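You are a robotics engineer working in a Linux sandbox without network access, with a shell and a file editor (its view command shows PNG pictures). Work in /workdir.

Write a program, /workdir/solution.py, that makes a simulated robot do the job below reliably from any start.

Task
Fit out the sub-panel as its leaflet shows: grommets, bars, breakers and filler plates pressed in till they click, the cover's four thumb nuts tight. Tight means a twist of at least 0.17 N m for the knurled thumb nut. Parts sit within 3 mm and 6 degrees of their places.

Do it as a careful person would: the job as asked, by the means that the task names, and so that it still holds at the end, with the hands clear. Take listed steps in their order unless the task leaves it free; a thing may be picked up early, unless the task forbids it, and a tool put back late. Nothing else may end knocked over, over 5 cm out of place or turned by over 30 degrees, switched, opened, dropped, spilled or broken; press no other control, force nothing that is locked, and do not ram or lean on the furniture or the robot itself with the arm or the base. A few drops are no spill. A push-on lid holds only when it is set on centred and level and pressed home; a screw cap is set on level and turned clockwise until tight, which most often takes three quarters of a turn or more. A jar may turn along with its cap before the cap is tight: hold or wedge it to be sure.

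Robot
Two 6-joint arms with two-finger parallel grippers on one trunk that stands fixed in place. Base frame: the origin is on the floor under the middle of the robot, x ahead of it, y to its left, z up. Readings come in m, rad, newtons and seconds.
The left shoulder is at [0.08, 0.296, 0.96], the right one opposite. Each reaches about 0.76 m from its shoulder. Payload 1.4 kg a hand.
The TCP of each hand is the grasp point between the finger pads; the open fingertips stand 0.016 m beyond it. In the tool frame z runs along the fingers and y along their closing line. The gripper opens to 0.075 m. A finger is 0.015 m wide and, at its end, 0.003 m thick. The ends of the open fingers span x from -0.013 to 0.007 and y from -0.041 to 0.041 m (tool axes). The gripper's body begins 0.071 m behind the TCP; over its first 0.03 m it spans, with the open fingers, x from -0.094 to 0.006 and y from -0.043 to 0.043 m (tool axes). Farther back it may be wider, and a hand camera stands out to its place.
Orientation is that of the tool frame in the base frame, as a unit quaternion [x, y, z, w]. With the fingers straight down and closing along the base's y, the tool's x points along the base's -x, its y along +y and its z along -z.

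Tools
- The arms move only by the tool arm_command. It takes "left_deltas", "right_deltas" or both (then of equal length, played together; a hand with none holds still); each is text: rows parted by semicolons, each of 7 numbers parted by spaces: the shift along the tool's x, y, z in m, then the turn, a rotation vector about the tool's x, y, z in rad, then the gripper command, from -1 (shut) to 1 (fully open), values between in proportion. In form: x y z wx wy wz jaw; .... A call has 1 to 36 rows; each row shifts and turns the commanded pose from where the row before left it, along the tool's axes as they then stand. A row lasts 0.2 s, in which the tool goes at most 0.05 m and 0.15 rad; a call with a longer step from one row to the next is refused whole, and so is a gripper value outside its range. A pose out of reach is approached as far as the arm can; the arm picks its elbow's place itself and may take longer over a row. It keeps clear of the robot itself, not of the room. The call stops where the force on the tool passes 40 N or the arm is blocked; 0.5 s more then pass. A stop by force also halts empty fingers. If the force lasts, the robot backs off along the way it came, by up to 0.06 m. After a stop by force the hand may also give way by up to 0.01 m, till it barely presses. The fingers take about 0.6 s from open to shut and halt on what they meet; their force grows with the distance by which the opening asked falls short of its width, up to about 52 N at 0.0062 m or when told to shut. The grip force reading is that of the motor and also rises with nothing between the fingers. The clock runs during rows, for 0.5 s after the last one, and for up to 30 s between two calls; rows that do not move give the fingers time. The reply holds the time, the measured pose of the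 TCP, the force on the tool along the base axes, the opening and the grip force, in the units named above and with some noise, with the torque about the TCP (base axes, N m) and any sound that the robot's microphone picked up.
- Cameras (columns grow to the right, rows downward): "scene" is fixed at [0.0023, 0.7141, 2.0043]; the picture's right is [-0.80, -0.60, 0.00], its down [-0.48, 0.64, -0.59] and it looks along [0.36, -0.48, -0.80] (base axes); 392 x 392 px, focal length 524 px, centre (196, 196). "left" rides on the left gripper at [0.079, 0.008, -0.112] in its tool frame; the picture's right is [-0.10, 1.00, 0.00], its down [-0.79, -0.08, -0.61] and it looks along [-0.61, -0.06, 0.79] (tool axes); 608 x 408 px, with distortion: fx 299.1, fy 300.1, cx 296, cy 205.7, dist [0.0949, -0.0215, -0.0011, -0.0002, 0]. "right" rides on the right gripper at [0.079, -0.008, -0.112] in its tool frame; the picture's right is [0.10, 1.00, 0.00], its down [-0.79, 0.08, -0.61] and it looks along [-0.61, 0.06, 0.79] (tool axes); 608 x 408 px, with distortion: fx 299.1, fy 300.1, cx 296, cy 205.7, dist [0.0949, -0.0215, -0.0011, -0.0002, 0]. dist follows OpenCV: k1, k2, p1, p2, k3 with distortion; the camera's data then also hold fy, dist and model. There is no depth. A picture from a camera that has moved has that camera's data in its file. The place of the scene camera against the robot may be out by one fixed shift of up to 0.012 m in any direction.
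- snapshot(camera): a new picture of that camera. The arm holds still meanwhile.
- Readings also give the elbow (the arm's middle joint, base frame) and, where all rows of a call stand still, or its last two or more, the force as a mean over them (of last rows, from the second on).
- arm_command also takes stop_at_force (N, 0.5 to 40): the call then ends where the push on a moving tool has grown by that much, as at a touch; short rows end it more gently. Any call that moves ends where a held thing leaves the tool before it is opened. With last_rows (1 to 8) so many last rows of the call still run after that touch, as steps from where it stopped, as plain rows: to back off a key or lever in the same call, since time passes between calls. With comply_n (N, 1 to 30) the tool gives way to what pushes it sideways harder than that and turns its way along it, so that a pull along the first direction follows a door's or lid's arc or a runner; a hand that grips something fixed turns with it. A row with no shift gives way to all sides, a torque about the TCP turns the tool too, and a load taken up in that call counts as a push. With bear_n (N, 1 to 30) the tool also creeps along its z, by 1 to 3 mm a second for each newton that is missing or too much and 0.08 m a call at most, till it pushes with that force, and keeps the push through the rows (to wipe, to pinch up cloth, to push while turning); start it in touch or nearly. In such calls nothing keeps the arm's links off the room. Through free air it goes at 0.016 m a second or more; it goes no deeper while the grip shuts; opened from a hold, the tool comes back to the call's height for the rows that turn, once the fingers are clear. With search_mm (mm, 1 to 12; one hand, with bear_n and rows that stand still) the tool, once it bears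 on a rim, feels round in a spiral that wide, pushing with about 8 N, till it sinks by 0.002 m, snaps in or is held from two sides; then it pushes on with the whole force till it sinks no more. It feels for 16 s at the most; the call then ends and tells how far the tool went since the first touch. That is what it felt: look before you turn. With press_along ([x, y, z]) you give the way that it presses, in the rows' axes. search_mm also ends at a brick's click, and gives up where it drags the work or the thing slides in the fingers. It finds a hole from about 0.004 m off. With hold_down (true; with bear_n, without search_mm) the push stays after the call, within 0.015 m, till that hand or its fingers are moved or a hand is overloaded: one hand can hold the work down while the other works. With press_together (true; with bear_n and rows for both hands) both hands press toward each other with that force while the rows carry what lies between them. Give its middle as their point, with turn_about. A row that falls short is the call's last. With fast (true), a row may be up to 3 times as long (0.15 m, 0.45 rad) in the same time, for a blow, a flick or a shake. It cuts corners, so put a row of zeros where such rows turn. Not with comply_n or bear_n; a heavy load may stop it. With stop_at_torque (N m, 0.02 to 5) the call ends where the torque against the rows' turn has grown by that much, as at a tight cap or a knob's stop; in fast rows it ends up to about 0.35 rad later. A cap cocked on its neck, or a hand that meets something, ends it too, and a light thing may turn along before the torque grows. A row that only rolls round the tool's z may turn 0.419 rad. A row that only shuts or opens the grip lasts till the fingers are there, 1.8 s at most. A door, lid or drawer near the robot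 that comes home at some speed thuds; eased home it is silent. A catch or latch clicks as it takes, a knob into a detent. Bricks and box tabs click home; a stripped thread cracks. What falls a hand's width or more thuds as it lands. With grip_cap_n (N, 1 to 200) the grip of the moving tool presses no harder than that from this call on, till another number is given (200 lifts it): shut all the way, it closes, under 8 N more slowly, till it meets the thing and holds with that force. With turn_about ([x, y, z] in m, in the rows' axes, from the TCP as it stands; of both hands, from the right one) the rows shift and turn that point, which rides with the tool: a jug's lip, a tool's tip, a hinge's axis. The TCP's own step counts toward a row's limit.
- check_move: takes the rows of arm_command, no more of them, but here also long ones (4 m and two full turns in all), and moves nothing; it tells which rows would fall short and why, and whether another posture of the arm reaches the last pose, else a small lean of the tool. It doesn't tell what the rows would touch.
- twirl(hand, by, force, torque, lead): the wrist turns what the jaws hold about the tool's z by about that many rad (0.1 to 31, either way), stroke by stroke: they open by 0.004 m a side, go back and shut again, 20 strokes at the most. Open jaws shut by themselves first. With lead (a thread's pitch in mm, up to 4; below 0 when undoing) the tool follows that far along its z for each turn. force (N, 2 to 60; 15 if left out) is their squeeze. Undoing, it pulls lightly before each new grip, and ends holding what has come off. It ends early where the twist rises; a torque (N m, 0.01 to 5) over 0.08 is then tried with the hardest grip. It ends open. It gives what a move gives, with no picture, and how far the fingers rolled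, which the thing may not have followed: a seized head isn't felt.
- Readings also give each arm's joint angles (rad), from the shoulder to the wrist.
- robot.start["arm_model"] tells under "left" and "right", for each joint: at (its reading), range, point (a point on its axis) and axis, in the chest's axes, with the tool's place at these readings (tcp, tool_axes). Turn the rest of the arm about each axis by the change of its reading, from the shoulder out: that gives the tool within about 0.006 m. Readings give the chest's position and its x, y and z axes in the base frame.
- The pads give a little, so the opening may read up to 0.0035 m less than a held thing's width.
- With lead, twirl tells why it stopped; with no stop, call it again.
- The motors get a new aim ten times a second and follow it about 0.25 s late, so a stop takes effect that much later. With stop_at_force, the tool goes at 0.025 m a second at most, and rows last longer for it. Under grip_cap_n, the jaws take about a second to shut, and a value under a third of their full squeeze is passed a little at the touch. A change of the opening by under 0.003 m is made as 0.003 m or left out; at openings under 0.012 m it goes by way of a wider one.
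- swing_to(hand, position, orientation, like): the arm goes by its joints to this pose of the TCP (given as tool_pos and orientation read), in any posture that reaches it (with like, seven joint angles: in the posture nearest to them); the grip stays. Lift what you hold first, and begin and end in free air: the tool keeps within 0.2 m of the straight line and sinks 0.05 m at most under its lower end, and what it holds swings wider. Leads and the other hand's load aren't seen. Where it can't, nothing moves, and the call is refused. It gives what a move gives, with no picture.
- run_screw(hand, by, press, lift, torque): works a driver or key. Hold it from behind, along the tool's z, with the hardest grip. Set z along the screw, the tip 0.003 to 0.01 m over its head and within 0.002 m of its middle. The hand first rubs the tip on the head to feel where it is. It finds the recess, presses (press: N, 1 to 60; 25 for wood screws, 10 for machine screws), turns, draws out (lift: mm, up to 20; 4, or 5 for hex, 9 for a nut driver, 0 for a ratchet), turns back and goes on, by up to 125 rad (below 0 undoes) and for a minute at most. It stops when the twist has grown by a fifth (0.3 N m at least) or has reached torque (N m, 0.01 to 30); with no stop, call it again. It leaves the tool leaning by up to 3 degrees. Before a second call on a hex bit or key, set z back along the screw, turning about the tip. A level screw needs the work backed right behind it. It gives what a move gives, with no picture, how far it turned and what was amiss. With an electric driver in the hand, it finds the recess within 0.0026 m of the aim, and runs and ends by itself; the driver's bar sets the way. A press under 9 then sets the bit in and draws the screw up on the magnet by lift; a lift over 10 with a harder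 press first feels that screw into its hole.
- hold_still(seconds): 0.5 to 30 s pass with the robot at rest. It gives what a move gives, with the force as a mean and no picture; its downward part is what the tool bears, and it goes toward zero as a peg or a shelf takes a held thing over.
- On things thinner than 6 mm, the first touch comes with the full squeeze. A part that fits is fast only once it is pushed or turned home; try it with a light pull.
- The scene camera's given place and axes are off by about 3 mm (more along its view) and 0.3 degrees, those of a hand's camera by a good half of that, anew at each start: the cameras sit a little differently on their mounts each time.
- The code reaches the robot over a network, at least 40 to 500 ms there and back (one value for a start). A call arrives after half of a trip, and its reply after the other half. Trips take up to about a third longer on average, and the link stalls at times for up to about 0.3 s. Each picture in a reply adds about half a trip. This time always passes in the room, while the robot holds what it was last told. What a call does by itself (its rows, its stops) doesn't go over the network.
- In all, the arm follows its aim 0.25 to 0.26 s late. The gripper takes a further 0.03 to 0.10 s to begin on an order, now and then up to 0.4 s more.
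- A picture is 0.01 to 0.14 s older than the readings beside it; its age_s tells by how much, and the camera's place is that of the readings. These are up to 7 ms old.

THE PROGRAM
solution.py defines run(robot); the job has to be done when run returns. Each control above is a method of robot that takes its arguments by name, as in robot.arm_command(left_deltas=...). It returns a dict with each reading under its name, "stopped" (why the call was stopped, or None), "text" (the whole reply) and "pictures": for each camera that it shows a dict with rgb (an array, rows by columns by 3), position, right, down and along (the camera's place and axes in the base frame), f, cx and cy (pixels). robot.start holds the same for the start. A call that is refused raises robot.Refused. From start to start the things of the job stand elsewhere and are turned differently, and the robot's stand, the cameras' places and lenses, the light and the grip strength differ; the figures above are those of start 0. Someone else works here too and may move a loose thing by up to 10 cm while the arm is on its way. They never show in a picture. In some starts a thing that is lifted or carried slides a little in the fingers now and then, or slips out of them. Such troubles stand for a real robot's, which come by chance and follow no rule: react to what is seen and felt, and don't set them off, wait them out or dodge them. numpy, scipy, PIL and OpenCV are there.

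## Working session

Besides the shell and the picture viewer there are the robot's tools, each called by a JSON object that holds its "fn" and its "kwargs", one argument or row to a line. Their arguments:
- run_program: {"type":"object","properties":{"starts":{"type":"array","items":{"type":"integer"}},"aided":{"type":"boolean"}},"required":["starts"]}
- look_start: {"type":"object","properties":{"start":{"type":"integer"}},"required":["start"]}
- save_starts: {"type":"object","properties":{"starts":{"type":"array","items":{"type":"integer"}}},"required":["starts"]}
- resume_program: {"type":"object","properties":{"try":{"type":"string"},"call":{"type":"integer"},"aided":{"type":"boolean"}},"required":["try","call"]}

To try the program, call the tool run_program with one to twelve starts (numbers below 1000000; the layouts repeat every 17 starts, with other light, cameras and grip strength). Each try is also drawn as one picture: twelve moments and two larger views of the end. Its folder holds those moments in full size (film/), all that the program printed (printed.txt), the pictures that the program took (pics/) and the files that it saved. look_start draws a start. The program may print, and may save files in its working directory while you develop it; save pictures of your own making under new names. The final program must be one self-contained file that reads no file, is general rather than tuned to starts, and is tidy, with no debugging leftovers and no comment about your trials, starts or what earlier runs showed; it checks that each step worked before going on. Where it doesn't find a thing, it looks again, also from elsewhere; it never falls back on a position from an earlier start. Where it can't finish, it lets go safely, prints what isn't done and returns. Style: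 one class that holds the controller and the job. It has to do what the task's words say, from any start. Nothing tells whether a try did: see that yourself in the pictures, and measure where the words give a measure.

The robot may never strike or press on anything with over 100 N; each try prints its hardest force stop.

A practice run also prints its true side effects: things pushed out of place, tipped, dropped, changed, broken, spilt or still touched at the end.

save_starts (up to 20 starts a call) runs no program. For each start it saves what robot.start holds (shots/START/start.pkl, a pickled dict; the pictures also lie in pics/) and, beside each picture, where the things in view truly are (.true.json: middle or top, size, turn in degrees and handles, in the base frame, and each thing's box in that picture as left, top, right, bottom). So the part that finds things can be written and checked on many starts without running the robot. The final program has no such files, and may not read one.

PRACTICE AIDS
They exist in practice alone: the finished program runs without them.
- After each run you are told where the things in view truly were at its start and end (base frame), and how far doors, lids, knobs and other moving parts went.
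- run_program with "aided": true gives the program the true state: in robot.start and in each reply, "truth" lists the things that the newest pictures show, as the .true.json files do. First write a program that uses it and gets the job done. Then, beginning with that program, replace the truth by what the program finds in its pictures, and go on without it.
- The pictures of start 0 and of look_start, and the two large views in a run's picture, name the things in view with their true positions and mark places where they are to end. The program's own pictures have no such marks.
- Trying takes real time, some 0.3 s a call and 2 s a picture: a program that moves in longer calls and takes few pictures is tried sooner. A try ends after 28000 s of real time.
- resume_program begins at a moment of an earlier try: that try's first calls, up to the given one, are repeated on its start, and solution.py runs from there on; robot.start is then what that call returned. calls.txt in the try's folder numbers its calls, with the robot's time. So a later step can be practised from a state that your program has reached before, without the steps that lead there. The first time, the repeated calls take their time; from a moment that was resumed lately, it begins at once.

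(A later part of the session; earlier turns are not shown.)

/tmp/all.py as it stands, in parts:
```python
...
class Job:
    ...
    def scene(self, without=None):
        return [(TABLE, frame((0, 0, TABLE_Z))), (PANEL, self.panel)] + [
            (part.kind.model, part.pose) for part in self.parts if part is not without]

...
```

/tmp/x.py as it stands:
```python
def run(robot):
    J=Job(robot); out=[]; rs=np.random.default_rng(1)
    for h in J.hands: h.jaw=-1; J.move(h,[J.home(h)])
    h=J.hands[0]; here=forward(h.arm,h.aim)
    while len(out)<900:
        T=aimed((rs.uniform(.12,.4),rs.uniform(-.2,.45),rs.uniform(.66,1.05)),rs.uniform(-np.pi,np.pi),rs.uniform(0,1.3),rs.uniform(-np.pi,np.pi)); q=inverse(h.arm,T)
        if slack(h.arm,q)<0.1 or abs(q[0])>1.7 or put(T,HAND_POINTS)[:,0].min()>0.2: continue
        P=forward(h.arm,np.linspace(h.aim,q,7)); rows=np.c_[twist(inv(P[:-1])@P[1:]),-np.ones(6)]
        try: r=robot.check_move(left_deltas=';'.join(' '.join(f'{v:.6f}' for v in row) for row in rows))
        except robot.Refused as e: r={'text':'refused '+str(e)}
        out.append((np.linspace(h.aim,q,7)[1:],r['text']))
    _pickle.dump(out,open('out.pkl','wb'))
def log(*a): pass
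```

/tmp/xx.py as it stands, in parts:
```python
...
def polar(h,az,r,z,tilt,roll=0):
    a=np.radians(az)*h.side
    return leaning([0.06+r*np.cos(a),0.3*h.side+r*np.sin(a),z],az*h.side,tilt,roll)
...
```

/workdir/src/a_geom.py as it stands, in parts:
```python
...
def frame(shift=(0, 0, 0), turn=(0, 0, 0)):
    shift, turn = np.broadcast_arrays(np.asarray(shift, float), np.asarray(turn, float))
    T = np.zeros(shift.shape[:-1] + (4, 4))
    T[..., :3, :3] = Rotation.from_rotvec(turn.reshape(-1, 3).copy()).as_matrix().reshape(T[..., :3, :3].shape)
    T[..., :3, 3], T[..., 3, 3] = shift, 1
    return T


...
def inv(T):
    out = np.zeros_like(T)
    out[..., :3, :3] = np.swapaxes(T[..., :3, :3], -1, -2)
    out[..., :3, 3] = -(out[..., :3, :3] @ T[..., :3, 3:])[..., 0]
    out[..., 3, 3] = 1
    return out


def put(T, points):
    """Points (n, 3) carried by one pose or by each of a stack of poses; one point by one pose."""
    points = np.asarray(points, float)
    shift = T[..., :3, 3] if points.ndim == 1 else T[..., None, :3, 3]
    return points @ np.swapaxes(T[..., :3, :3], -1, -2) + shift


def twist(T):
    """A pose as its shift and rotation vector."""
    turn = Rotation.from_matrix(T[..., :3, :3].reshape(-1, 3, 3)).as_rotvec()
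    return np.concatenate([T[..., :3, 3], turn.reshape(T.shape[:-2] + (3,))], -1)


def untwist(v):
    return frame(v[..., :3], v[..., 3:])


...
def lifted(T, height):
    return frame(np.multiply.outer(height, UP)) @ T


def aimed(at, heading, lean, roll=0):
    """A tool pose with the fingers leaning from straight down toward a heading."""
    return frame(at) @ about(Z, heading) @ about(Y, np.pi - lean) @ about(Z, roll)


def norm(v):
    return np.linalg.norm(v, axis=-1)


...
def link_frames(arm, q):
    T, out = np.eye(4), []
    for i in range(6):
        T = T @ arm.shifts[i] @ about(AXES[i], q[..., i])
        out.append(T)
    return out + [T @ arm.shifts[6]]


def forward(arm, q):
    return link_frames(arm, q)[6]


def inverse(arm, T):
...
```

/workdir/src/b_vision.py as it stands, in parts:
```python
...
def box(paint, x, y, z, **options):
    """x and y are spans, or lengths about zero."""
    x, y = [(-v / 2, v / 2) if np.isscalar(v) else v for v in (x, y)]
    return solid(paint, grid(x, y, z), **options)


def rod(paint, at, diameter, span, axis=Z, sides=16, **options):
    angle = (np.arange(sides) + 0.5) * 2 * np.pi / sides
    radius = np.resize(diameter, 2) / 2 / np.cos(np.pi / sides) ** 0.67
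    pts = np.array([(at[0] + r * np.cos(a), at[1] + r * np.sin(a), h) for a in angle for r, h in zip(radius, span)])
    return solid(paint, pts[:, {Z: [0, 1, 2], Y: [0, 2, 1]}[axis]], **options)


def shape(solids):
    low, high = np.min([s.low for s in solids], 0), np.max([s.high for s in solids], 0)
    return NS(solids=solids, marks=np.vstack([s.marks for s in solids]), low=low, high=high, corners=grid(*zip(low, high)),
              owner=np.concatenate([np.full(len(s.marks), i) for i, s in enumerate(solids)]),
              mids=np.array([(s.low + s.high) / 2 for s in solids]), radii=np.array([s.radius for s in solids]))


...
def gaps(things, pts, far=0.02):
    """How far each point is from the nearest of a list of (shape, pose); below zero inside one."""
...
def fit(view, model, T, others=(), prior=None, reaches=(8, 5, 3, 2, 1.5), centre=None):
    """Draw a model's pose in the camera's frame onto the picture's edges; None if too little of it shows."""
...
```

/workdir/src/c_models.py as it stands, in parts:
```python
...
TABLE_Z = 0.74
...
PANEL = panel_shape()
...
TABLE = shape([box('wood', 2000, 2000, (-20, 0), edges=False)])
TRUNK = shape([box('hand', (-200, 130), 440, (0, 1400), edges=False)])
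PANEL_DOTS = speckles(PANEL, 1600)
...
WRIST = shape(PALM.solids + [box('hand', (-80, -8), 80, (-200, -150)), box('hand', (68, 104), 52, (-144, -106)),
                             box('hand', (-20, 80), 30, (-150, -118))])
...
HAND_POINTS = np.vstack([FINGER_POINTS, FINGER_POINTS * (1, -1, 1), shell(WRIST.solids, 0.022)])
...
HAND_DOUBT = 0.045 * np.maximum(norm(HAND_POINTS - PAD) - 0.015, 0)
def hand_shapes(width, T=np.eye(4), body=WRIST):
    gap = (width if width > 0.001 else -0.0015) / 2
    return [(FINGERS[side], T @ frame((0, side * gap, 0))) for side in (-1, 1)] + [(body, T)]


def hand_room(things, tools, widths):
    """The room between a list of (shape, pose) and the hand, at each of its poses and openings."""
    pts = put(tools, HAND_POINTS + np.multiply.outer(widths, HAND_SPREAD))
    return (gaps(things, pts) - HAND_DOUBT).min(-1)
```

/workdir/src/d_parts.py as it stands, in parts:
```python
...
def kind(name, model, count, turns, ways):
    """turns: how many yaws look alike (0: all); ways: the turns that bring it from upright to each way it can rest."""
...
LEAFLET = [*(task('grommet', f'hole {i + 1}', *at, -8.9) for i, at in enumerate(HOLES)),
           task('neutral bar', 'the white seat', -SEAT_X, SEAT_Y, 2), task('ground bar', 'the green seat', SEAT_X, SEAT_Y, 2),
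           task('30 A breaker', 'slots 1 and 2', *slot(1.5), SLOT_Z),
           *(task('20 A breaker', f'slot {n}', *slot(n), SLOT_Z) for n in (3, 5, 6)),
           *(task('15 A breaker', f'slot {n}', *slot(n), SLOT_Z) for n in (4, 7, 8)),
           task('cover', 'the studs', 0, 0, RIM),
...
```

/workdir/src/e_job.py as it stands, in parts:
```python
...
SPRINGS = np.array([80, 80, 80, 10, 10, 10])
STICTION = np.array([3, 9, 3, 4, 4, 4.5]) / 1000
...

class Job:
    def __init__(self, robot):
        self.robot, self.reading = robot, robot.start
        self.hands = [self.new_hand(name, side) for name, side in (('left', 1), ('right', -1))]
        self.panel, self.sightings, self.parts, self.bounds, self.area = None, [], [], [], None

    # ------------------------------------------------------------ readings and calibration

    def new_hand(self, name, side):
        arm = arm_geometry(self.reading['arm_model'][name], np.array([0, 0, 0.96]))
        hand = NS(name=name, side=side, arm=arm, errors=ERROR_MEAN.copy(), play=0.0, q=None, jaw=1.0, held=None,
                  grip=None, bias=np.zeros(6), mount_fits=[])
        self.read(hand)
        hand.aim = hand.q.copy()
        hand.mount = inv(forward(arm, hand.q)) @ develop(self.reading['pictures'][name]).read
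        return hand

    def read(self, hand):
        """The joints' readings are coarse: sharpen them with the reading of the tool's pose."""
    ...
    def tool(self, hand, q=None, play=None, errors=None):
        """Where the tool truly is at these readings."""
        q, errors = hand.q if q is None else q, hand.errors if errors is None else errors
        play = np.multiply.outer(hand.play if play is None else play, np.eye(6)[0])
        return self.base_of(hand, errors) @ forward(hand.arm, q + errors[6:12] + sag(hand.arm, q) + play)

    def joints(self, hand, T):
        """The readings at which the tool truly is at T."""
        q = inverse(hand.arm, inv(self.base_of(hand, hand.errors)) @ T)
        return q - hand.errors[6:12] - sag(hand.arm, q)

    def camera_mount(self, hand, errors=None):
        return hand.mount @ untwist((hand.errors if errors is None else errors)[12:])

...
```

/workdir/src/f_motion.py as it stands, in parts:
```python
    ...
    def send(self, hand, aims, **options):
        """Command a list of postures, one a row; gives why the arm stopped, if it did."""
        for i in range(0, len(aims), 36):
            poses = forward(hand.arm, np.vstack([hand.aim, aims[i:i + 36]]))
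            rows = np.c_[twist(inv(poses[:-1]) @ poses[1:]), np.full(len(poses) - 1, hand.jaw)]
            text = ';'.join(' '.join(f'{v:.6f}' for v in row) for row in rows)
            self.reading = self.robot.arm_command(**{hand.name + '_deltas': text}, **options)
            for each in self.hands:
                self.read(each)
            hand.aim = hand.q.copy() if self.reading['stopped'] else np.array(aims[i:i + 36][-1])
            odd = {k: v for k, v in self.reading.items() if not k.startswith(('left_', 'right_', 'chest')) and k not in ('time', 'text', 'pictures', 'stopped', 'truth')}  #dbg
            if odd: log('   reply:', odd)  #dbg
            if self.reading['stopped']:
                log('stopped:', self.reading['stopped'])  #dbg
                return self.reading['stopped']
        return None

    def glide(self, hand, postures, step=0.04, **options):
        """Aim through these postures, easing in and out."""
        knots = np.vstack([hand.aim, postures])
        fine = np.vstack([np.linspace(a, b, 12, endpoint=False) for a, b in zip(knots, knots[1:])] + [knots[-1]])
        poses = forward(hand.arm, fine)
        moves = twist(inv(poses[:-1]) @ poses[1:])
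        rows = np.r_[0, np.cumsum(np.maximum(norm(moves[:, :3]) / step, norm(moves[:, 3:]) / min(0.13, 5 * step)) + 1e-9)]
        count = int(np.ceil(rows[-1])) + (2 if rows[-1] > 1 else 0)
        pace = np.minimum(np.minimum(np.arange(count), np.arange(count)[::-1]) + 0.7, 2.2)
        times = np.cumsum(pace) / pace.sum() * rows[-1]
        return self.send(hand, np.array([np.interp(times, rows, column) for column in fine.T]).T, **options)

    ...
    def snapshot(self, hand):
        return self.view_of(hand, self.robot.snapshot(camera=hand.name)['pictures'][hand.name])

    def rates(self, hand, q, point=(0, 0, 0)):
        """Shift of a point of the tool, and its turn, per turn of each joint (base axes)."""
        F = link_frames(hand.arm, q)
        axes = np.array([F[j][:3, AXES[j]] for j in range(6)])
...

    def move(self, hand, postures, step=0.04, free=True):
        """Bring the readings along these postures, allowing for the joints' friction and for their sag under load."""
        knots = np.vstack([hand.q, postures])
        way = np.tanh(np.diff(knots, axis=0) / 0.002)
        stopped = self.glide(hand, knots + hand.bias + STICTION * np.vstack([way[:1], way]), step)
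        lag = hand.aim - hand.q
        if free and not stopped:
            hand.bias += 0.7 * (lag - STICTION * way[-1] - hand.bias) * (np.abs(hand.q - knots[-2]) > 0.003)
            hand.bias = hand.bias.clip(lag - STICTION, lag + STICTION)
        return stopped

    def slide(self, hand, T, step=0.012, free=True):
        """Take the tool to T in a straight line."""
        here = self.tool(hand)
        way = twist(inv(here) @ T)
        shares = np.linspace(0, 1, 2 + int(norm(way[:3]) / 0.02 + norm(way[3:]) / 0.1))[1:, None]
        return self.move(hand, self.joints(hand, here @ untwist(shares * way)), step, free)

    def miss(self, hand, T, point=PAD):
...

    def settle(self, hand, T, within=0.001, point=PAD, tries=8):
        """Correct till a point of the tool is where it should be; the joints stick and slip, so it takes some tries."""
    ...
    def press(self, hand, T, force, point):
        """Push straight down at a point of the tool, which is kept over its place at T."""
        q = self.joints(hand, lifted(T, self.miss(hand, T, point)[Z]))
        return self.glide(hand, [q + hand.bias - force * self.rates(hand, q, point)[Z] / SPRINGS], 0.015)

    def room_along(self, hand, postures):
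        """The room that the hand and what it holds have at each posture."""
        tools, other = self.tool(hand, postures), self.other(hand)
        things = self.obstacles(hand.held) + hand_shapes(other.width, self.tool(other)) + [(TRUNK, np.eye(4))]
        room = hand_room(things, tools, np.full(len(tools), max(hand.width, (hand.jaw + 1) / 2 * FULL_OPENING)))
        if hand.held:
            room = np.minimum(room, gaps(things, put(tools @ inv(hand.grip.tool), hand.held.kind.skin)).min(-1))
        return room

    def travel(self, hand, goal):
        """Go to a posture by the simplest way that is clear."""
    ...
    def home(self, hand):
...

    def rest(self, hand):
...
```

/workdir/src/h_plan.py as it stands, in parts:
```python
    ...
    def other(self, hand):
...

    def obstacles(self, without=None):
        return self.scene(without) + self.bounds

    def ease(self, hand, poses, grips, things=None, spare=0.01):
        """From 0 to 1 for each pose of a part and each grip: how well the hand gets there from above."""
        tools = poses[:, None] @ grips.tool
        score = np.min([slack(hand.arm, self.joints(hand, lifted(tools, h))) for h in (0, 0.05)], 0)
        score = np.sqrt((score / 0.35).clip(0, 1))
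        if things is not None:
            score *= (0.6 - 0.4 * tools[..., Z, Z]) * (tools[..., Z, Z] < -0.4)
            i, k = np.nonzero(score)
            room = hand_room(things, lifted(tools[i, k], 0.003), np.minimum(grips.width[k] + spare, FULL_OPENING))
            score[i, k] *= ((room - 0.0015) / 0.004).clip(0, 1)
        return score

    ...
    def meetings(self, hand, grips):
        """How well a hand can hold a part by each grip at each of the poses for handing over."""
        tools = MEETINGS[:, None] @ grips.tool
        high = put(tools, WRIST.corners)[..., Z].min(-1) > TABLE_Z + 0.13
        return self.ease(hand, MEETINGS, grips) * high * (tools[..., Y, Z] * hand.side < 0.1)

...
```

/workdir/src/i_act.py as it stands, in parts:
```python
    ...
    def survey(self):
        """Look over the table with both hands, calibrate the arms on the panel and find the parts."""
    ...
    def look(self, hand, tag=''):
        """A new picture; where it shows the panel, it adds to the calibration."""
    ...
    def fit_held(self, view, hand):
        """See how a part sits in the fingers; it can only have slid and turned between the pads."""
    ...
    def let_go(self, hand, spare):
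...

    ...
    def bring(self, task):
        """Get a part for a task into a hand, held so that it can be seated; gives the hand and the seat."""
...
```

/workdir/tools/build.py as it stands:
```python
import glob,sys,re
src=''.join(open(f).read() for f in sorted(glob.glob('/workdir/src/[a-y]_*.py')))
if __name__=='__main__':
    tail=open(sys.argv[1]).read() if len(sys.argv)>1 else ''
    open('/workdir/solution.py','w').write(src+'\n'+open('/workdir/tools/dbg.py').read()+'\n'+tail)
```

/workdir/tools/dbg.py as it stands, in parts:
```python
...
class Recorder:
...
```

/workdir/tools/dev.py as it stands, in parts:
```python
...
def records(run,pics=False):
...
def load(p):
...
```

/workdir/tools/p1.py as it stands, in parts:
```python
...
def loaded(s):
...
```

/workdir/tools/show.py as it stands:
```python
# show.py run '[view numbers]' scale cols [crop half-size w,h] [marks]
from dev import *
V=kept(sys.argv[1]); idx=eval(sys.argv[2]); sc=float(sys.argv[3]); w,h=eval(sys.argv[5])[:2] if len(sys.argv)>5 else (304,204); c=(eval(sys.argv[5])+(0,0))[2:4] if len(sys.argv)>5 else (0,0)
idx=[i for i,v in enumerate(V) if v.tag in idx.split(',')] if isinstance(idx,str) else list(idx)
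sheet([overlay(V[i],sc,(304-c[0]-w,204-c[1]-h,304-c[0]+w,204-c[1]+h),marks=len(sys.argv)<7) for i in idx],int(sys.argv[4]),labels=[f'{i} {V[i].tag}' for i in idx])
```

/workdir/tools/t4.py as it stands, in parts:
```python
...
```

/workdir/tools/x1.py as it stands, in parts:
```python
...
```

```bash
cd /workdir/tools; cat > /tmp/a.py <<'EOF'
import sys,re,collections; sys.path.insert(0,'/workdir/tools')
from p1 import *
o=pickle.load(open('/workdir/runs/016_start8/out.pkl','rb')); J=loaded(8); h=J.hands[0]
print([t for q,t in o if 'body' in t][0][:500])
print(collections.Counter(m for q,t in o for m in re.findall(r'row \d: ([a-z \']+)',t)[:1]))
Q=[];L=[]
for q,t in o:
    m=re.findall(r'row (\d): ([a-z \']+)',t)
    n=int(m[0][0])-1 if m else 6
    Q+=list(q[:n]); L+=[0]*n
    if m and 'body' in m[0][1]: Q.append(q[n]); L.append(1)
Q=np.array(Q);L=np.array(L)>0; print(len(L),L.sum())
P=put(forward(h.arm,Q),HAND_POINTS); F=link_frames(h.arm,Q)
pickle.dump((Q,L),open('/workdir/data/body.pkl','wb'))
# free space seen: min x of hand points of good postures by z band
G=P[~L].reshape(-1,3)
for z in np.arange(0.65,1.2,0.03):
    s=G[np.abs(G[:,2]-z)<0.015]; print('%.2f'%z,*['%.3f'%s[(s[:,1]>y)&(s[:,1]<y+0.1),0].min(initial=9) for y in np.arange(-0.2,0.55,0.1)])
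EOF
python3 /tmp/a.py
```

```text
left hand would fall short: row 5, 6 (row 5: the arm would meet the robot's body; short by 0.036 m and 0.052 rad; no clear posture reaches the last pose from here; it does with the tool turned by [-0.227, 0.122, -0.052] rad about the base axes)
Counter({"the arm would meet the robot's body": 338, 'the arm would meet the other arm': 2})
5199 338
0.65 0.189 0.198 0.151 0.151 0.138 0.184 0.045 0.053
0.68 0.208 0.181 0.158 0.153 0.137 0.156 0.033 0.039
0.71 0.192 0.162 0.137 0.148 0.135 0.138 0.028 0.041
0.74 0.156 0.162 0.132 0.128 0.119 0.124 0.022 0.043
0.77 0.140 0.147 0.136 0.130 0.146 0.145 0.076 0.030
0.80 0.154 0.156 0.146 0.139 0.140 0.155 0.079 0.023
0.83 0.158 0.141 0.140 0.145 0.144 0.149 0.073 0.044
0.86 0.081 0.057 0.051 0.067 0.102 0.107 0.077 0.094
0.89 0.029 0.018 0.041 0.029 0.087 0.090 0.059 0.113
0.92 0.024 0.005 0.029 0.018 0.017 0.081 0.034 0.113
0.95 0.016 0.026 0.013 -0.002 0.009 0.066 0.030 0.111
0.98 0.018 0.002 -0.007 -0.014 -0.010 0.035 0.015 0.117
1.01 -0.012 -0.012 -0.009 0.014 0.032 0.035 0.025 0.125
1.04 -0.018 -0.001 0.018 0.009 -0.002 0.033 0.035 0.080
1.07 -0.004 0.011 -0.016 0.018 -0.016 0.047 0.041 0.100
1.10 0.006 -0.012 -0.015 -0.002 0.002 0.051 0.079 0.111
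1.13 0.036 0.005 0.015 0.028 0.031 0.052 0.080 0.073
1.16 0.030 0.034 0.035 0.043 0.019 0.046 0.083 0.127
1.19 0.034 0.058 0.065 0.038 0.039 0.047 0.097 0.226
```

```bash
cd /workdir/tools; cat > /tmp/a.py <<'EOF'
import sys,re,collections; sys.path.insert(0,'/workdir/tools')
from p1 import *
Q,L=pickle.load(open('/workdir/data/body.pkl','rb')); J=loaded(8); h=J.hands[0]
T=forward(h.arm,Q); P=put(T,HAND_POINTS); F=link_frames(h.arm,Q); I=np.eye(4)
plate=shape([box('hand',(-200,145),780,(0,875))]); col=shape([rod('hand',(60,300*s),110,(0,1000)) for s in(-1,1)])
g1=gaps([(plate,I)],P,0.1).min(1); g2=gaps([(col,I)],P,0.1).min(1)
j3=F[3][:,:3,3]; j4=F[4][:,:3,3]; g3=gaps([(plate,I),(col,I)],np.stack([j3,j4],1),0.2).min(1)-0.04
up=shape([box('hand',70,80,(0,264))]); g4=gaps([(up,I)],np.einsum('nij,nkj->nki',inv(F[1])[:,:3,:3],P)+inv(F[1])[:,None,:3,3],0.1).min(1)
for name,g in(('plate',g1),('+col',np.minimum(g1,g2)),('+j3',np.min([g1,g2,g3],0)),('+upper',np.min([g1,g2,g3,g4],0))):
    print(name,[(t,int((g[L]>t).sum()),int((g[~L]<t).sum())) for t in(-0.01,0,0.005,0.01,0.02,0.03)])
g=np.minimum(g1,g2)
for i in np.flatnonzero(L&(g>0.005))[:14]: print(Q[i].round(2),T[i,:3,3].round(2),j3[i].round(2),j4[i].round(2),np.round([g1[i],g2[i],g3[i],g4[i]],3))
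EOF
python3 /tmp/a.py
```

```text
plate [(-0.01, 149, 24), (0, 88, 64), (0.005, 67, 87), (0.01, 52, 135), (0.02, 26, 239), (0.03, 16, 412)]
+col [(-0.01, 140, 27), (0, 69, 82), (0.005, 47, 121), (0.01, 29, 186), (0.02, 7, 333), (0.03, 1, 581)]
+j3 [(-0.01, 137, 27), (0, 69, 83), (0.005, 47, 122), (0.01, 29, 186), (0.02, 4, 341), (0.03, 0, 588)]
+upper [(-0.01, 127, 36), (0, 63, 109), (0.005, 40, 165), (0.01, 26, 240), (0.02, 2, 465), (0.03, 0, 922)]
[-0.07 -0.42  2.4   1.24 -0.24  0.02] [0.16 0.33 0.93] [0.22 0.29 1.16] [0.21 0.29 1.08] [ 0.036  0.029  0.06  -0.022]
[ 0.19 -0.18  2.7   0.77  0.   -1.03] [0.17 0.28 0.82] [0.22 0.33 1.06] [0.21 0.33 0.98] [0.006 0.02  0.056 0.032]
[0.99 1.27 1.85 0.76 0.71 0.39] [0.23 0.39 0.67] [0.24 0.58 0.79] [0.22 0.54 0.74] [0.014 0.075 0.111 0.1  ]
[-1.04  1.07  1.49  0.68 -0.04 -1.83] [ 0.24 -0.08  0.67] [ 0.28 -0.08  0.92] [ 0.28 -0.07  0.84] [0.006 0.1   0.09  0.1  ]
[0.62 0.22 2.79 0.08 0.14 1.64] [0.2  0.42 0.74] [0.2  0.4  0.98] [0.2  0.4  0.91] [0.01  0.075 0.016 0.075]
[-0.96  1.08  2.31 -1.24  0.14  1.69] [ 0.34 -0.06  0.7 ] [0.2  0.1  0.83] [0.24 0.05 0.79] [0.041 0.1   0.019 0.1  ]
[0.71 0.56 2.06 1.33 0.19 0.29] [0.17 0.37 0.86] [0.31 0.52 1.  ] [0.27 0.48 0.95] [0.015 0.061 0.088 0.031]
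[ 1.04  0.5   2.02  1.36 -0.05 -0.47] [0.14 0.42 0.87] [0.23 0.59 1.03] [0.21 0.55 0.97] [0.016 0.074 0.118 0.04 ]
[-0.74  0.21  2.32  0.81  0.24  0.1 ] [0.16 0.16 0.83] [0.26 0.12 1.05] [0.24 0.13 0.98] [0.009 0.038 0.064 0.035]
[ 1.11  1.41  2.45 -1.13  1.2  -1.67] [0.3  0.41 0.69] [0.13 0.45 0.78] [0.15 0.47 0.71] [0.03  0.087 0.017 0.1  ]
[0.74 0.26 2.25 1.21 0.34 1.16] [0.17 0.38 0.86] [0.27 0.49 1.05] [0.24 0.46 0.99] [0.016 0.065 0.076 0.061]
[-0.24  0.21  2.48  0.77  0.55 -0.22] [0.16 0.18 0.84] [0.29 0.24 1.02] [0.27 0.25 0.95] [0.005 0.012 0.082 0.   ]
[-0.57  0.3   2.51  0.28  0.67 -0.45] [0.17 0.09 0.81] [0.26 0.17 1.  ] [0.26 0.17 0.93] [0.011 0.048 0.075 0.045]
[-0.28  0.84  2.3   0.2   0.16 -0.24] [0.23 0.21 0.67] [0.33 0.22 0.89] [0.31 0.23 0.82] [0.01  0.052 0.128 0.1  ]
```

```bash
cd /workdir/tools; cat > /tmp/a.py <<'EOF'
import sys,re,collections; sys.path.insert(0,'/workdir/tools')
from p1 import *
np.set_printoptions(precision=1)
for run,n,hs in(('014_start0',430,[1]),('015_start8',26,[0,1])):
  R=records(run); J=Job(NS(start={**R[0][2],'pictures':pickle.load(open('/workdir/shots/0/start.pkl','rb'))['pictures']})); A=[forward(h.arm,h.aim) for h in J.hands]; D=[[],[]]
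  for name,k,r in R[1:n]:
    if name!='arm_command': continue
    J.reading=r
    for i,h in enumerate(J.hands):
        J.read(h)
        if h.name+'_deltas' in k:
            for row in k[h.name+'_deltas'].split(';'): A[i]=A[i]@untwist(np.array(row.split(),float)[:6])
            e=inverse(h.arm,A[i])-h.q; est=-J.rates(h,h.q).T@np.r_[h.force,h.moment]/SPRINGS; D[i].append(np.r_[e,e-est])
  for i in hs: d=np.array(D[i])*1e3; print(run,i,'e',d[:,:6].mean(0),d[:,:6].std(0),'resid',d[:,6:].mean(0),d[:,6:].std(0))
EOF
python3 /tmp/a.py
```

```text
014_start0 1 e [-1.7 -3.7  0.8  0.4 -0.8 -1.3] [2.4 6.6 3.7 3.8 4.  3.9] resid [-1.3 -3.2  0.3 -5.1 -2.1  0.7] [ 3.4  8.2  8.3 50.4  9.6  6. ]
015_start8 0 e [ 0.3  0.5 -0.9  0.4 -0.4 -0.6] [5.1 6.6 6.2 6.4 6.5 4.8] resid [-0.4 -0.1 -2.6 -8.2  2.8 -1.9] [ 4.5  7.1  6.3 41.9 16.4  3.7]
015_start8 1 e [-2.3 -0.1 -0.8 -0.2 -2.7 -2.6] [5.7 6.  5.7 6.6 5.8 6.6] resid [-3.1  0.3  0.   1.9 -0.6 -2.5] [ 3.9  9.6  4.6 45.7 19.3  3.7]
```

```bash
cd /workdir
python3 - <<'EOF'
p='/workdir/src/c_models.py'; s=open(p).read()
s=s.replace("TRUNK = shape([box('hand', (-200, 130), 440, (0, 1400), edges=False)])","TRUNK = shape([box('hand', (-200, 163), 816, (0, 893)), *(rod('hand', (60, y), 146, (0, 1020), sides=8) for y in (-300, 300))])")
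open(p,'w').write(s)
p='/workdir/src/f_motion.py'; s=open(p).read()
a=s.index("            hand.aim = hand.q.copy() if"); b=s.index("    def glide(")
s=s[:a]+'''            hand.aim = np.array(aims[i:i + 36][-1])
            odd = {k: v for k, v in self.reading.items() if not k.startswith(('left_', 'right_', 'chest', 'stop', 'left joints', 'right joints')) and k not in ('time', 'text', 'pictures', 'truth')}  #dbg
            if odd: log('   reply:', odd)  #dbg
            short = [text for key, text in self.reading.items() if 'out of reach' in key]
            if self.reading['stopped'] or short:
                hand.aim, hand.astray = hand.q.copy(), True
                raise Setback(self.reading['stopped'] or short[0])

'''+s[b:]
s=s.replace('"""Command a list of postures, one a row; gives why the arm stopped, if it did."""','"""Command a list of postures, one a row."""')
s=s.replace("        return self.send(","        self.send(").replace("        stopped = self.glide(","        self.glide(").replace("if free and not stopped:","if free:").replace("        return stopped\n","").replace("        return self.move(","        self.move(").replace("        return self.glide(","        self.glide(")
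s=s.replace("hand.bias = hand.bias.clip(lag - STICTION, lag + STICTION)","hand.bias = hand.bias.clip(lag - STICTION, lag + STICTION).clip(-0.04, 0.04)")
s=s.replace("hand_shapes(other.width, self.tool(other)) + [(TRUNK, np.eye(4))]","hand_shapes(other.width, self.tool(other))")
s=s.replace("        return room\n\n    def travel","        return np.minimum(room, self.wrist_room(hand, postures))\n\n    def travel")
s=s.replace('''    def room_along(''','''    def regain(self, hand):
        """After a halt the commanded pose is not known exactly: command one outright, a little higher."""
        T = lifted(forward(hand.arm, hand.q), 0.01)
        self.reading = self.robot.swing_to(hand=hand.name, position=T[:3, 3].tolist(), like=self.reading[hand.name + '_joint angles'],
                                           orientation=Rotation.from_matrix(T[:3, :3]).as_quat().tolist())
        self.read(hand)
        hand.aim, hand.astray = inverse(hand.arm, T), False
        log('   regain', ((hand.aim - hand.q) * 1000).round(), self.reading['stopped'])  #dbg

    @staticmethod
    def wrist_room(hand, postures):
        return gaps([(TRUNK, np.eye(4))], link_frames(hand.arm, postures)[3][..., :3, 3], 0.1) - 0.035

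    def room_along(''')
open(p,'w').write(s)
p='/workdir/src/h_plan.py'; s=open(p).read()
s=s.replace("return self.scene(without) + self.bounds","return self.scene(without) + self.bounds + [(TRUNK, np.eye(4))]")
s=s.replace("            score[i, k] *= ((room","            room = np.minimum(room, self.wrist_room(hand, self.joints(hand, tools[i, k])))\n            score[i, k] *= ((room")
s=s.replace("""        high = put(tools, WRIST.corners)[..., Z].min(-1) > TABLE_Z + 0.13""","""        high = (put(tools, WRIST.corners).min(-2)[..., [X, Z]] > (0.15, TABLE_Z + 0.13)).all(-1)""")
open(p,'w').write(s)
p='/workdir/src/e_job.py'; s=open(p).read()
s=s.replace("class Job:",'''class Setback(Exception):
    """A step did not go as planned."""


class Job:''').replace("grip=None, bias","grip=None, astray=False, bias")
open(p,'w').write(s)
EOF
cat > tools/x2.py <<'EOF'
def seat_test(J,hand,seat):
    part=hand.held; J.rest(J.other(hand))
    up=0.07 if 'breaker' in part.kind.name else 0.05
    J.travel(hand,J.joints(hand,lifted(seat@hand.grip.tool,up)))
    J.fit_held(J.look(hand,'hover'),hand)
    for hgt in ([0.055,0.045,0.03,0.014] if 'breaker' in part.kind.name else [0.016]):
        point=inv(hand.grip.tool)[:3,3]; T=lifted(seat@hand.grip.tool,hgt); J.slide(hand,T); J.settle(hand,T,0.0009,point)
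    J.fit_held(J.look(hand,'near'),hand); point=inv(hand.grip.tool)[:3,3]; T=seat@hand.grip.tool
    J.settle(hand,lifted(T,hgt-0.003),0.0007,point)
    def st(t): log('  ',t,(J.panel[:3,:3].T@J.miss(hand,T,point)*1000).round(1),'turn',np.degrees(twist(inv(seat)@J.tool(hand)@inv(hand.grip.tool))[3:]).round(1),'F',hand.force,'w',hand.width)
    st('above'); J.slide(hand,T,0.004,free=False); st('down')
    try:
        for F in (4,8,12,16,20,25,30,35):
            J.press(hand,T,F,point); st(f'press {F}')
            if any('sound' in k or 'hear' in k for k in J.reading): break
        J.press(hand,T,0,point); st('relaxed'); J.fit_held(J.look(hand,'pressed'),hand)
        J.press(hand,T,-5,point); st('pull'); J.press(hand,T,0,point)
    except Setback as e: log('setback',e); J.regain(hand)
    J.let_go(hand,0.006); J.slide(hand,lifted(T,0.05)); part.pose=seat; part.task=1; J.look(hand,'left')
def trial(robot,tasks):
    J=Job(Recorder(robot)); J.survey(); n=0
    for tk in [LEAFLET[i] for i in tasks]:
        try:
            r=J.bring(tk)
            if r: seat_test(J,*r)
        except Setback as e:
            log('SETBACK',e); n+=1
            for h in J.hands:
                if h.astray: J.regain(h)
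            if n>1 or any(h.held for h in J.hands): return
    for h in J.hands: J.rest(h)
EOF
(cat tools/x2.py; echo "def run(robot): trial(robot,(0,1,3,4,6,9))") > /tmp/x.py; python3 tools/build.py /tmp/x.py; python3 -c "import solution"
```

```text
(no output)
```

{"fn": "run_program", "kwargs": {
  "starts": [8]
}}

```text
start 8: the program crashed; ended at 105 s after 65 calls; force stops 0; side effects: none; picture: runs/017_start8/film.png
truly, at the start (base frame, m): panel cover middle [0.425, -0.414, 0.751], turned 172.0 degrees; cable grommet middle [0.394, 0.187, 0.75], turned -28.0 degrees; cable grommet middle [0.273, 0.123, 0.75], turned -82.0 degrees; cable grommet middle [0.353, -0.231, 0.75], turned 169.0 degrees; neutral bar middle [0.339, 0.216, 0.751], turned -76.0 degrees; ground bar middle [0.598, 0.468, 0.748], turned 138.0 degrees; twenty amp breaker middle [0.453, 0.377, 0.752], turned 87.0 degrees; fifteen amp breaker middle [0.601, 0.233, 0.752], turned -102.0 degrees; fifteen amp breaker middle [0.575, 0.352, 0.752], turned 169.0 degrees; twenty amp breaker middle [0.416, 0.456, 0.777], turned 63.0 degrees; fifteen amp breaker middle [0.477, 0.178, 0.777], turned -84.0 degrees; twenty amp breaker middle [0.313, 0.433, 0.752], turned -12.0 degrees; thirty amp breaker middle [0.454, 0.274, 0.766], turned -38.0 degrees; knurled thumb nut middle [0.293, 0.062, 0.747], turned -58.0 degrees; knurled thumb nut middle [0.321, -0.096, 0.747], turned -54.0 degrees; knurled thumb nut middle [0.292, -0.025, 0.747], turned 90.0 degrees
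truly, at the end (base frame, m): panel cover middle [0.425, -0.414, 0.751], turned 172.0 degrees; cable grommet middle [0.394, 0.187, 0.75], turned -28.0 degrees; cable grommet middle [0.554, 0.045, 0.768], turned 41.0 degrees; cable grommet middle [0.353, -0.231, 0.75], turned 169.0 degrees; neutral bar middle [0.339, 0.216, 0.751], turned -76.0 degrees; ground bar middle [0.598, 0.468, 0.748], turned 138.0 degrees; twenty amp breaker middle [0.453, 0.377, 0.752], turned 87.0 degrees; fifteen amp breaker middle [0.601, 0.233, 0.752], turned -102.0 degrees; fifteen amp breaker middle [0.575, 0.352, 0.752], turned 169.0 degrees; twenty amp breaker middle [0.416, 0.456, 0.777], turned 63.0 degrees; fifteen amp breaker middle [0.477, 0.178, 0.777], turned -84.0 degrees; twenty amp breaker middle [0.313, 0.433, 0.752], turned -12.0 degrees; thirty amp breaker middle [0.454, 0.274, 0.766], turned -38.0 degrees; knurled thumb nut middle [0.293, 0.062, 0.747], turned -58.0 degrees; knurled thumb nut middle [0.321, -0.096, 0.747], turned -54.0 degrees; knurled thumb nut middle [0.292, -0.025, 0.747], turned 90.0 degrees
 in trial
    r=J.bring(tk)
  File "solution.py", line 1377, in bring
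    self.pick(plan)
    ~~~~~~~~~^^^^^^
  File "solution.py", line 1308, in pick
    self.rest(self.other(hand))
    ~~~~~~~~~^^^^^^^^^^^^^^^^^^
  File "solution.py", line 985, in rest
    self.travel(hand, self.home(hand))
    ~~~~~~~~~~~^^^^^^^^^^^^^^^^^^^^^^^
  File "solution.py", line 978, in travel
    self.move(hand, best.way)
    ~~~~~~~~~^^^^^^^^^^^^^^^^
  File "solution.py", line 907, in move
    self.glide(hand, knots + hand.bias + STICTION * np.vstack([way[:1], way]), step)
    ~~~~~~~~~~^^^^^^^^^^^^^^^^^^^^^^^^^^^^^^^^^^^^^^^^^^^^^^^^^^^^^^^^^^^^^^^^^^^^^^
  File "solution.py", line 888, in glide
    self.send(hand, np.array([np.interp(times, rows, column) for column in fine.T]).T, **options)
    ~~~~~~~~~^^^^^^^^^^^^^^^^^^^^^^^^^^^^^^^^^^^^^^^^^^^^^^^^^^^^^^^^^^^^^^^^^^^^^^^^^^^^^^^^^^^^
  File "solution.py", line 876, in send
    raise Setback(self.reading['stopped'] or short[0])
<run_path>.Setback: row 15 (row 15: joint 4 at its end (1 is at the shoulder); short by 0.01 m and 0.017 rad)

During handling of the above exception, another exception occurred:

Traceback (most recent call last):
  File "solution.py", line 1443, in run
    def run(robot): trial(robot,(0,1,3,4,6,9))
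                    ~~~~~^^^^^^^^^^^^^^^^^^^^^
  File "solution.py", line 1440, in trial
    if h.astray: J.regain(h)
                 ~~~~~~~~^^^
  File "solution.py", line 941, in regain
    self.reading = self.robot.swing_to(hand=hand.name, position=T[:3, 3].tolist(), like=self.reading[hand.name + '_joint angles'],
                   ~~~~~~~~~~~~~~~~~~~^^^^^^^^^^^^^^^^^^^^^^^^^^^^^^^^^^^^^^^^^^^^^^^^^^^^^^^^^^^^^^^^^^^^^^^^^^^^^^^^^^^^^^^^^^^^
  File "solution.py", line 1403, in call
    r=getattr(s.r,name)(**k); _n[0]+=1; s.keep(name,k,r); return r
Refused: it found no way there; nothing moved
```

```bash
cd /workdir; grep -v found runs/017_start8/log.txt | cut -c1-170 | head -75
```

```text
[24 32] pick grommet left depth 0 value 0.83 then seat [0.27  0.127 0.751]
[24 32]    travel left way 1 room -3 ends [10. 10.]
[26 48]    view 0 pick
[26 48]    sharpen 0.63 [-3.2 -0.1  0.   0.   0.   0. ]
[28 51]    settle [1.6 1.3] [-1.3  0.2 -0.4]
[29 53]    settle [1.1] [-1.1  0.3 -0.2]
[30 54]    closed 25.8 of 27.0 50.8
[32 56]    view 1 held
[32 56]    held 0.50 59 [ 0.1 -0.  -0.5  0.3  3.2 -0.2]
[32 56] seat left depth 0 value 0.95
[32 56]    travel left way 3 room -3 ends [10.  8.]
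[34 63]    panel 0.51 511 [-0.5 -0.1  2.2  4.  -0.5  7.5] [0.  0.  0.  3.6 0.8 6.1]
[34 63]    view 2 hover
[34 63]    held 0.71 59 [ 0.4 -0.  -0.9  0.4  4.3 -0.2]
[43 74]    settle [2.3 1.6 1.6 1.  3.5 1.8 1.3 2.3] [-0.5  0.8 -1.5]
[44 74]    panel 0.50 447 [ 1.1 -0.7  0.2 14.  -0.9  0.1] [ 0.3 -0.3 -0.1 11.7 -0.7 -0.4]
[44 74]    view 3 near
[44 74]    held 0.62 60 [ 0.  -0.  -0.1  0.2 -3.9 -0.1]
[52 83]    settle [1.6 2.3 1.1 2.4 1.4 1.7 1.1 0.9] [-0.1  1.1 -0.7]
[52 83]    above [-1.1 -0.1 12.3] turn [ 0.  -0.   0.1] F [ 0.9 -0.5 -0.2] w 0.0258
[53 85]    down [ 1.   3.2 10.1] turn [-0.4 -0.7  0. ] F [0.7 0.2 2.5] w 0.0258
[54 86]    press 4 [0.5 1.6 9.8] turn [-0.2 -0.2  0.1] F [-1.5  1.6  2.1] w 0.0258
[55 88]    press 8 [0.7 0.7 8.7] turn [-0.2  0.1  0. ] F [1.9 0.5 5.7] w 0.0258
[56 90]    press 12 [ 0.  -1.2  7. ] turn [-0.1  0.6 -0. ] F [-3.1  0.2 10.5] w 0.0258
[57 91]    press 16 [-0.2 -2.   5.7] turn [-0.   0.8  0.1] F [-1.6  1.2 14.9] w 0.0258
[58 93]    press 20 [-0.1 -3.   4.6] turn [-0.1  0.8  0. ] F [-2.1  1.7 18.5] w 0.0258
[59 95] setback stopped in row 5 (left hand): the arm was blocked; the commanded pose is now the measured one
[60 96]    regain [ -0. -14.  -7.   7.   2.   1.] None
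[63 100]    panel 0.54 510 [0.3 0.1 0.6 4.8 0.3 2.1] [0.1 0.1 0.3 4.  0.4 1.7]
[63 100]    view 4 left
[63 100] pick grommet right depth 0 value 0.85 then seat [ 0.354 -0.228  0.751]
[63 100]    travel left way 3 room -3 ends [10. 10.]
[64 105]    reply: {'left hand out of reach, approached as far as the arm can': 'row 15 (row 15: joint 4 at its end (1 is at the shoulder); short by 0.01 m and 0.017 rad)
[64 105] SETBACK row 15 (row 15: joint 4 at its end (1 is at the shoulder); short by 0.01 m and 0.017 rad)
```

```bash
cd /workdir; cat > /tmp/x.py <<'EOF'
def run(robot):
    J=Job(Recorder(robot)); out=[]; rs=np.random.default_rng(1)
    for h in J.hands: h.jaw=-1; J.move(h,[J.home(h)])
    h=J.hands[1]; q0=J.joints(h,polar(h,-25,.5,0.97,35)); J.glide(h,[q0])
    def rec(t): out.append((t,h.aim.copy(),h.q.copy(),h.force,h.moment))
    for mode in 'ABCE':
        for k in range(40):
            d=rs.uniform(0.02,0.035,6)*np.array([1,1.3,1,1,1,1])*np.where(np.abs(h.aim-q0)>0.03,np.sign(q0-h.aim),rs.choice([-1,1],6)); a=h.aim+d
            if mode=='A': J.send(h,[a])
            if mode=='B': J.glide(h,[a],0.004)
            if mode=='C': J.send(h,[a,a,a])
            if mode=='E': J.send(h,np.linspace(h.aim,a,5)[1:])
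            rec(mode)
    J.glide(h,[q0])
    for ax in range(3):
        for s in(1,-1):
            for k in range(25):
                J.send(h,[inverse(h.arm,frame(np.eye(3)[ax]*s*0.0006)@forward(h.arm,h.aim))]); rec('D%d'%ax)
    _pickle.dump(out,open('out.pkl','wb'))
EOF
cat tools/x1.py /tmp/x.py > /tmp/xx.py; python3 tools/build.py /tmp/xx.py
cat > /tmp/a.py <<'EOF'
import sys; sys.path.insert(0,'/workdir/tools')
from p1 import *
np.set_printoptions(precision=1)
o=pickle.load(open('/workdir/runs/018_start0/out.pkl','rb')); J=loaded(0); h=J.hands[1]
for m in 'ABCE':
    A,Q=[np.array([x[i] for x in o if x[0]==m]) for i in(1,2)]; s=np.sign(np.diff(A,axis=0)); e=(A-Q)[1:]*1e3
    b=np.array([[e[s[:,j]==k,j].mean() for j in range(6)] for k in(1,-1)]); res=e-np.where(s>0,b[0],b[1])
    print(m,'up',b[0],'dn',b[1],'sd',res.std(0),'tip sd',(res@J.rates(h,Q[0])[:3].T).std(0))
for ax in range(3):
    A,Q=[np.array([x[i] for x in o if x[0]=='D%d'%ax]) for i in(1,2)]; P=forward(h.arm,Q)[:,:3,3]*1e3; P-=P[0]
    print(ax,*['%.1f'%v for v in P[:,ax]]); print('   off-axis sd',P.std(0))
EOF
```

```text
(no output)
```

{"fn": "run_program", "kwargs": {
  "starts": [0]
}}

```text
start 0: the program ran to its end; ended at 422 s after 314 calls; force stops 0; side effects: none; picture: runs/018_start0/film.png
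truly, at the start (base frame, m): panel cover middle [0.537, -0.443, 0.751], turned -25.0 degrees; cable grommet middle [0.719, 0.04, 0.75], turned -68.0 degrees; cable grommet middle [0.372, 0.213, 0.75], turned 136.0 degrees; cable grommet middle [0.385, -0.12, 0.75], turned 62.0 degrees; neutral bar middle [0.448, 0.191, 0.748], turned -132.0 degrees; ground bar middle [0.44, 0.324, 0.751], turned -96.0 degrees; twenty amp breaker middle [0.617, 0.151, 0.752], turned 1.0 degrees; fifteen amp breaker middle [0.733, 0.221, 0.752], turned 177.0 degrees; fifteen amp breaker middle [0.639, 0.229, 0.752], turned -16.0 degrees; twenty amp breaker middle [0.664, 0.404, 0.752], turned 66.0 degrees; fifteen amp breaker middle [0.499, 0.117, 0.777], turned -83.0 degrees; twenty amp breaker middle [0.54, 0.21, 0.777], turned -90.0 degrees; thirty amp breaker middle [0.532, 0.294, 0.777], turned -89.0 degrees; knurled thumb nut middle [0.429, -0.179, 0.747], turned 51.0 degrees; knurled thumb nut middle [0.413, 0.03, 0.747], turned -26.0 degrees; knurled thumb nut middle [0.432, -0.018, 0.747], turned 163.0 degrees
truly, at the end (base frame, m): panel cover middle [0.537, -0.443, 0.751], turned -25.0 degrees; cable grommet middle [0.719, 0.04, 0.75], turned -68.0 degrees; cable grommet middle [0.372, 0.213, 0.75], turned 136.0 degrees; cable grommet middle [0.385, -0.12, 0.75], turned 62.0 degrees; neutral bar middle [0.448, 0.191, 0.748], turned -132.0 degrees; ground bar middle [0.44, 0.324, 0.751], turned -96.0 degrees; twenty amp breaker middle [0.617, 0.151, 0.752], turned 1.0 degrees; fifteen amp breaker middle [0.733, 0.221, 0.752], turned 177.0 degrees; fifteen amp breaker middle [0.639, 0.229, 0.752], turned -16.0 degrees; twenty amp breaker middle [0.664, 0.404, 0.752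], turned 66.0 degrees; fifteen amp breaker middle [0.499, 0.117, 0.777], turned -83.0 degrees; twenty amp breaker middle [0.54, 0.21, 0.777], turned -90.0 degrees; thirty amp breaker middle [0.532, 0.294, 0.777], turned -89.0 degrees; knurled thumb nut middle [0.429, -0.179, 0.747], turned 51.0 degrees; knurled thumb nut middle [0.413, 0.03, 0.747], turned -26.0 degrees; knurled thumb nut middle [0.432, -0.018, 0.747], turned 163.0 degrees
```

```bash
cd /workdir; python3 /tmp/a.py
```

```text
A up [ 2.8 14.3  3.4  6.   4.3  3.5] dn [ -5.7 -15.   -7.7  -5.2  -7.1  -3.9] sd [2.1 3.5 5.  4.2 2.8 2.3] tip sd [0.8 0.9 1.7]
B up [ 2.9 14.1  1.5  3.8  4.5  4.2] dn [ -4.4 -13.3  -6.4  -6.5  -8.4  -4.2] sd [1.4 3.  4.5 3.7 2.4 2.3] tip sd [0.6 0.6 1.3]
C up [ 4.3 17.7  0.   4.   5.1  3.9] dn [ -4.2 -10.9 -13.1  -4.2  -5.6  -4.4] sd [1.7 4.  4.7 4.1 2.9 1.6] tip sd [0.8 0.8 2.2]
E up [ 2.9 15.6  3.1  2.5  4.6  4. ] dn [ -3.7 -12.   -9.6  -7.7  -6.5  -5.1] sd [1.1 2.6 4.3 4.2 2.5 2.4] tip sd [0.5 0.5 1.4]
0 0.0 -0.0 0.1 0.1 0.6 0.6 1.5 2.1 2.2 4.1 3.9 4.3 6.0 6.1 6.4 6.5 8.1 8.5 9.2 9.3 9.8 10.8 10.9 12.3 12.3 12.4 12.5 12.4 12.2 12.2 11.2 10.3 8.3 8.2 8.1 6.9 7.1 5.3 5.4 4.5 4.2 3.1 2.4 2.1 1.5 0.6 0.2 -0.5 -1.2 -1.7
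   off-axis sd [4.4 1.1 4.7]
1 0.0 0.2 0.6 1.0 1.3 2.0 2.7 2.7 3.7 3.8 5.1 5.1 5.6 6.8 8.2 8.3 8.4 9.5 9.8 11.1 11.2 12.0 12.7 12.7 14.3 14.7 14.2 14.1 13.6 13.5 12.5 12.4 12.2 11.3 10.3 10.2 9.0 8.8 7.4 7.0 7.0 5.7 3.9 3.8 3.2 1.9 1.8 0.8 0.3 -0.7
   off-axis sd [0.6 4.7 3.5]
2 0.0 -0.0 0.4 0.6 0.6 0.6 0.6 1.1 2.5 2.6 2.7 3.1 3.2 4.4 5.2 5.8 5.9 5.9 8.5 8.6 8.9 9.5 9.6 9.7 10.7 10.8 10.7 11.1 11.1 11.1 11.1 10.2 8.9 8.8 8.8 7.8 7.6 7.6 5.8 6.0 6.0 4.5 4.5 4.3 2.6 2.4 1.3 1.0 0.8 -0.4
   off-axis sd [0.5 0.5 3.8]
```

```bash
cd /workdir
python3 - <<'EOF'
p='/workdir/src/f_motion.py'; s=open(p).read()
s=s.replace("            poses = forward(hand.arm, np.vstack([hand.aim, aims[i:i + 36]]))","            poses = forward(hand.arm, np.vstack([hand.aim, aims[i:i + 36]]))")
s=s.replace('''        for i in range(0, len(aims), 36):''','''        aims = np.clip(aims, *(hand.arm.limits + (0.02, -0.02)).T)
        for i in range(0, len(aims), 36):''')
open(p,'w').write(s)
p='/workdir/src/c_models.py'; s=open(p).read()
s=s.replace("gaps(things, pts) - HAND_DOUBT","gaps(things, pts, 0.028) - HAND_DOUBT")
open(p,'w').write(s)
EOF
cat > /tmp/x.py <<'EOF'
def run(robot):
    J=Job(Recorder(robot)); J.survey(); h=J.hands[1]; out=[]; tip=np.array([0,0,0.0155])
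    at=put(J.panel,(0.013,0.005,0.0106))
    for head,lean,roll in((30,18,0),(15,42,0),(90,35,-90)):
        T=aimed(at,np.radians(head),np.radians(lean),np.radians(-roll))@frame(-tip); T=lifted(T,0.006*np.sin(np.radians(lean)))
        log('pose',J.joints(h,T).round(2)); J.travel(h,J.joints(h,lifted(T,0.05))); J.look(h); J.slide(h,lifted(T,0.008)); J.settle(h,lifted(T,0.008),tries=3); J.slide(h,lifted(T,-0.002),free=False); q=h.q.copy(); a0=h.aim.copy()
        try:
            for F in (3,10,16,20,23,26,29,32,35,38):
                J.glide(h,[a0-F*J.rates(h,q,tip)[Z]/SPRINGS],0.015); d=twist(inv(forward(h.arm,h.q))@forward(h.arm,h.aim))
                log('F',F,h.force,'miss',(J.miss(h,T,tip)*1e3).round(1),'dq',((h.q-q)*1e3).round(),'e',((h.aim-h.q)*1e3).round(),'dist %.3f %.2f'%(norm(d[:3]),norm(d[3:])))
                if F in(3,10,20,29):
                    v=J.snapshot(h); f=fit(v,PANEL,inv(v.pose)@J.panel); true=J.panel@inv(f.T)@inv(J.camera_mount(h))
                    log('    true tip',((put(true,tip)-put(T,tip))*1e3).round(1),'flex',((J.joints(h,true)-h.q)*1e3).round(),'torque',(F*J.rates(h,q,tip)[Z]).round(1))
            J.glide(h,[a0],0.015)
        except Setback as e: log('setback',e); J.regain(h)
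        J.slide(h,lifted(T,0.05))
    J.rest(h)
EOF
python3 tools/build.py /tmp/x.py
```

```text
(no output)
```

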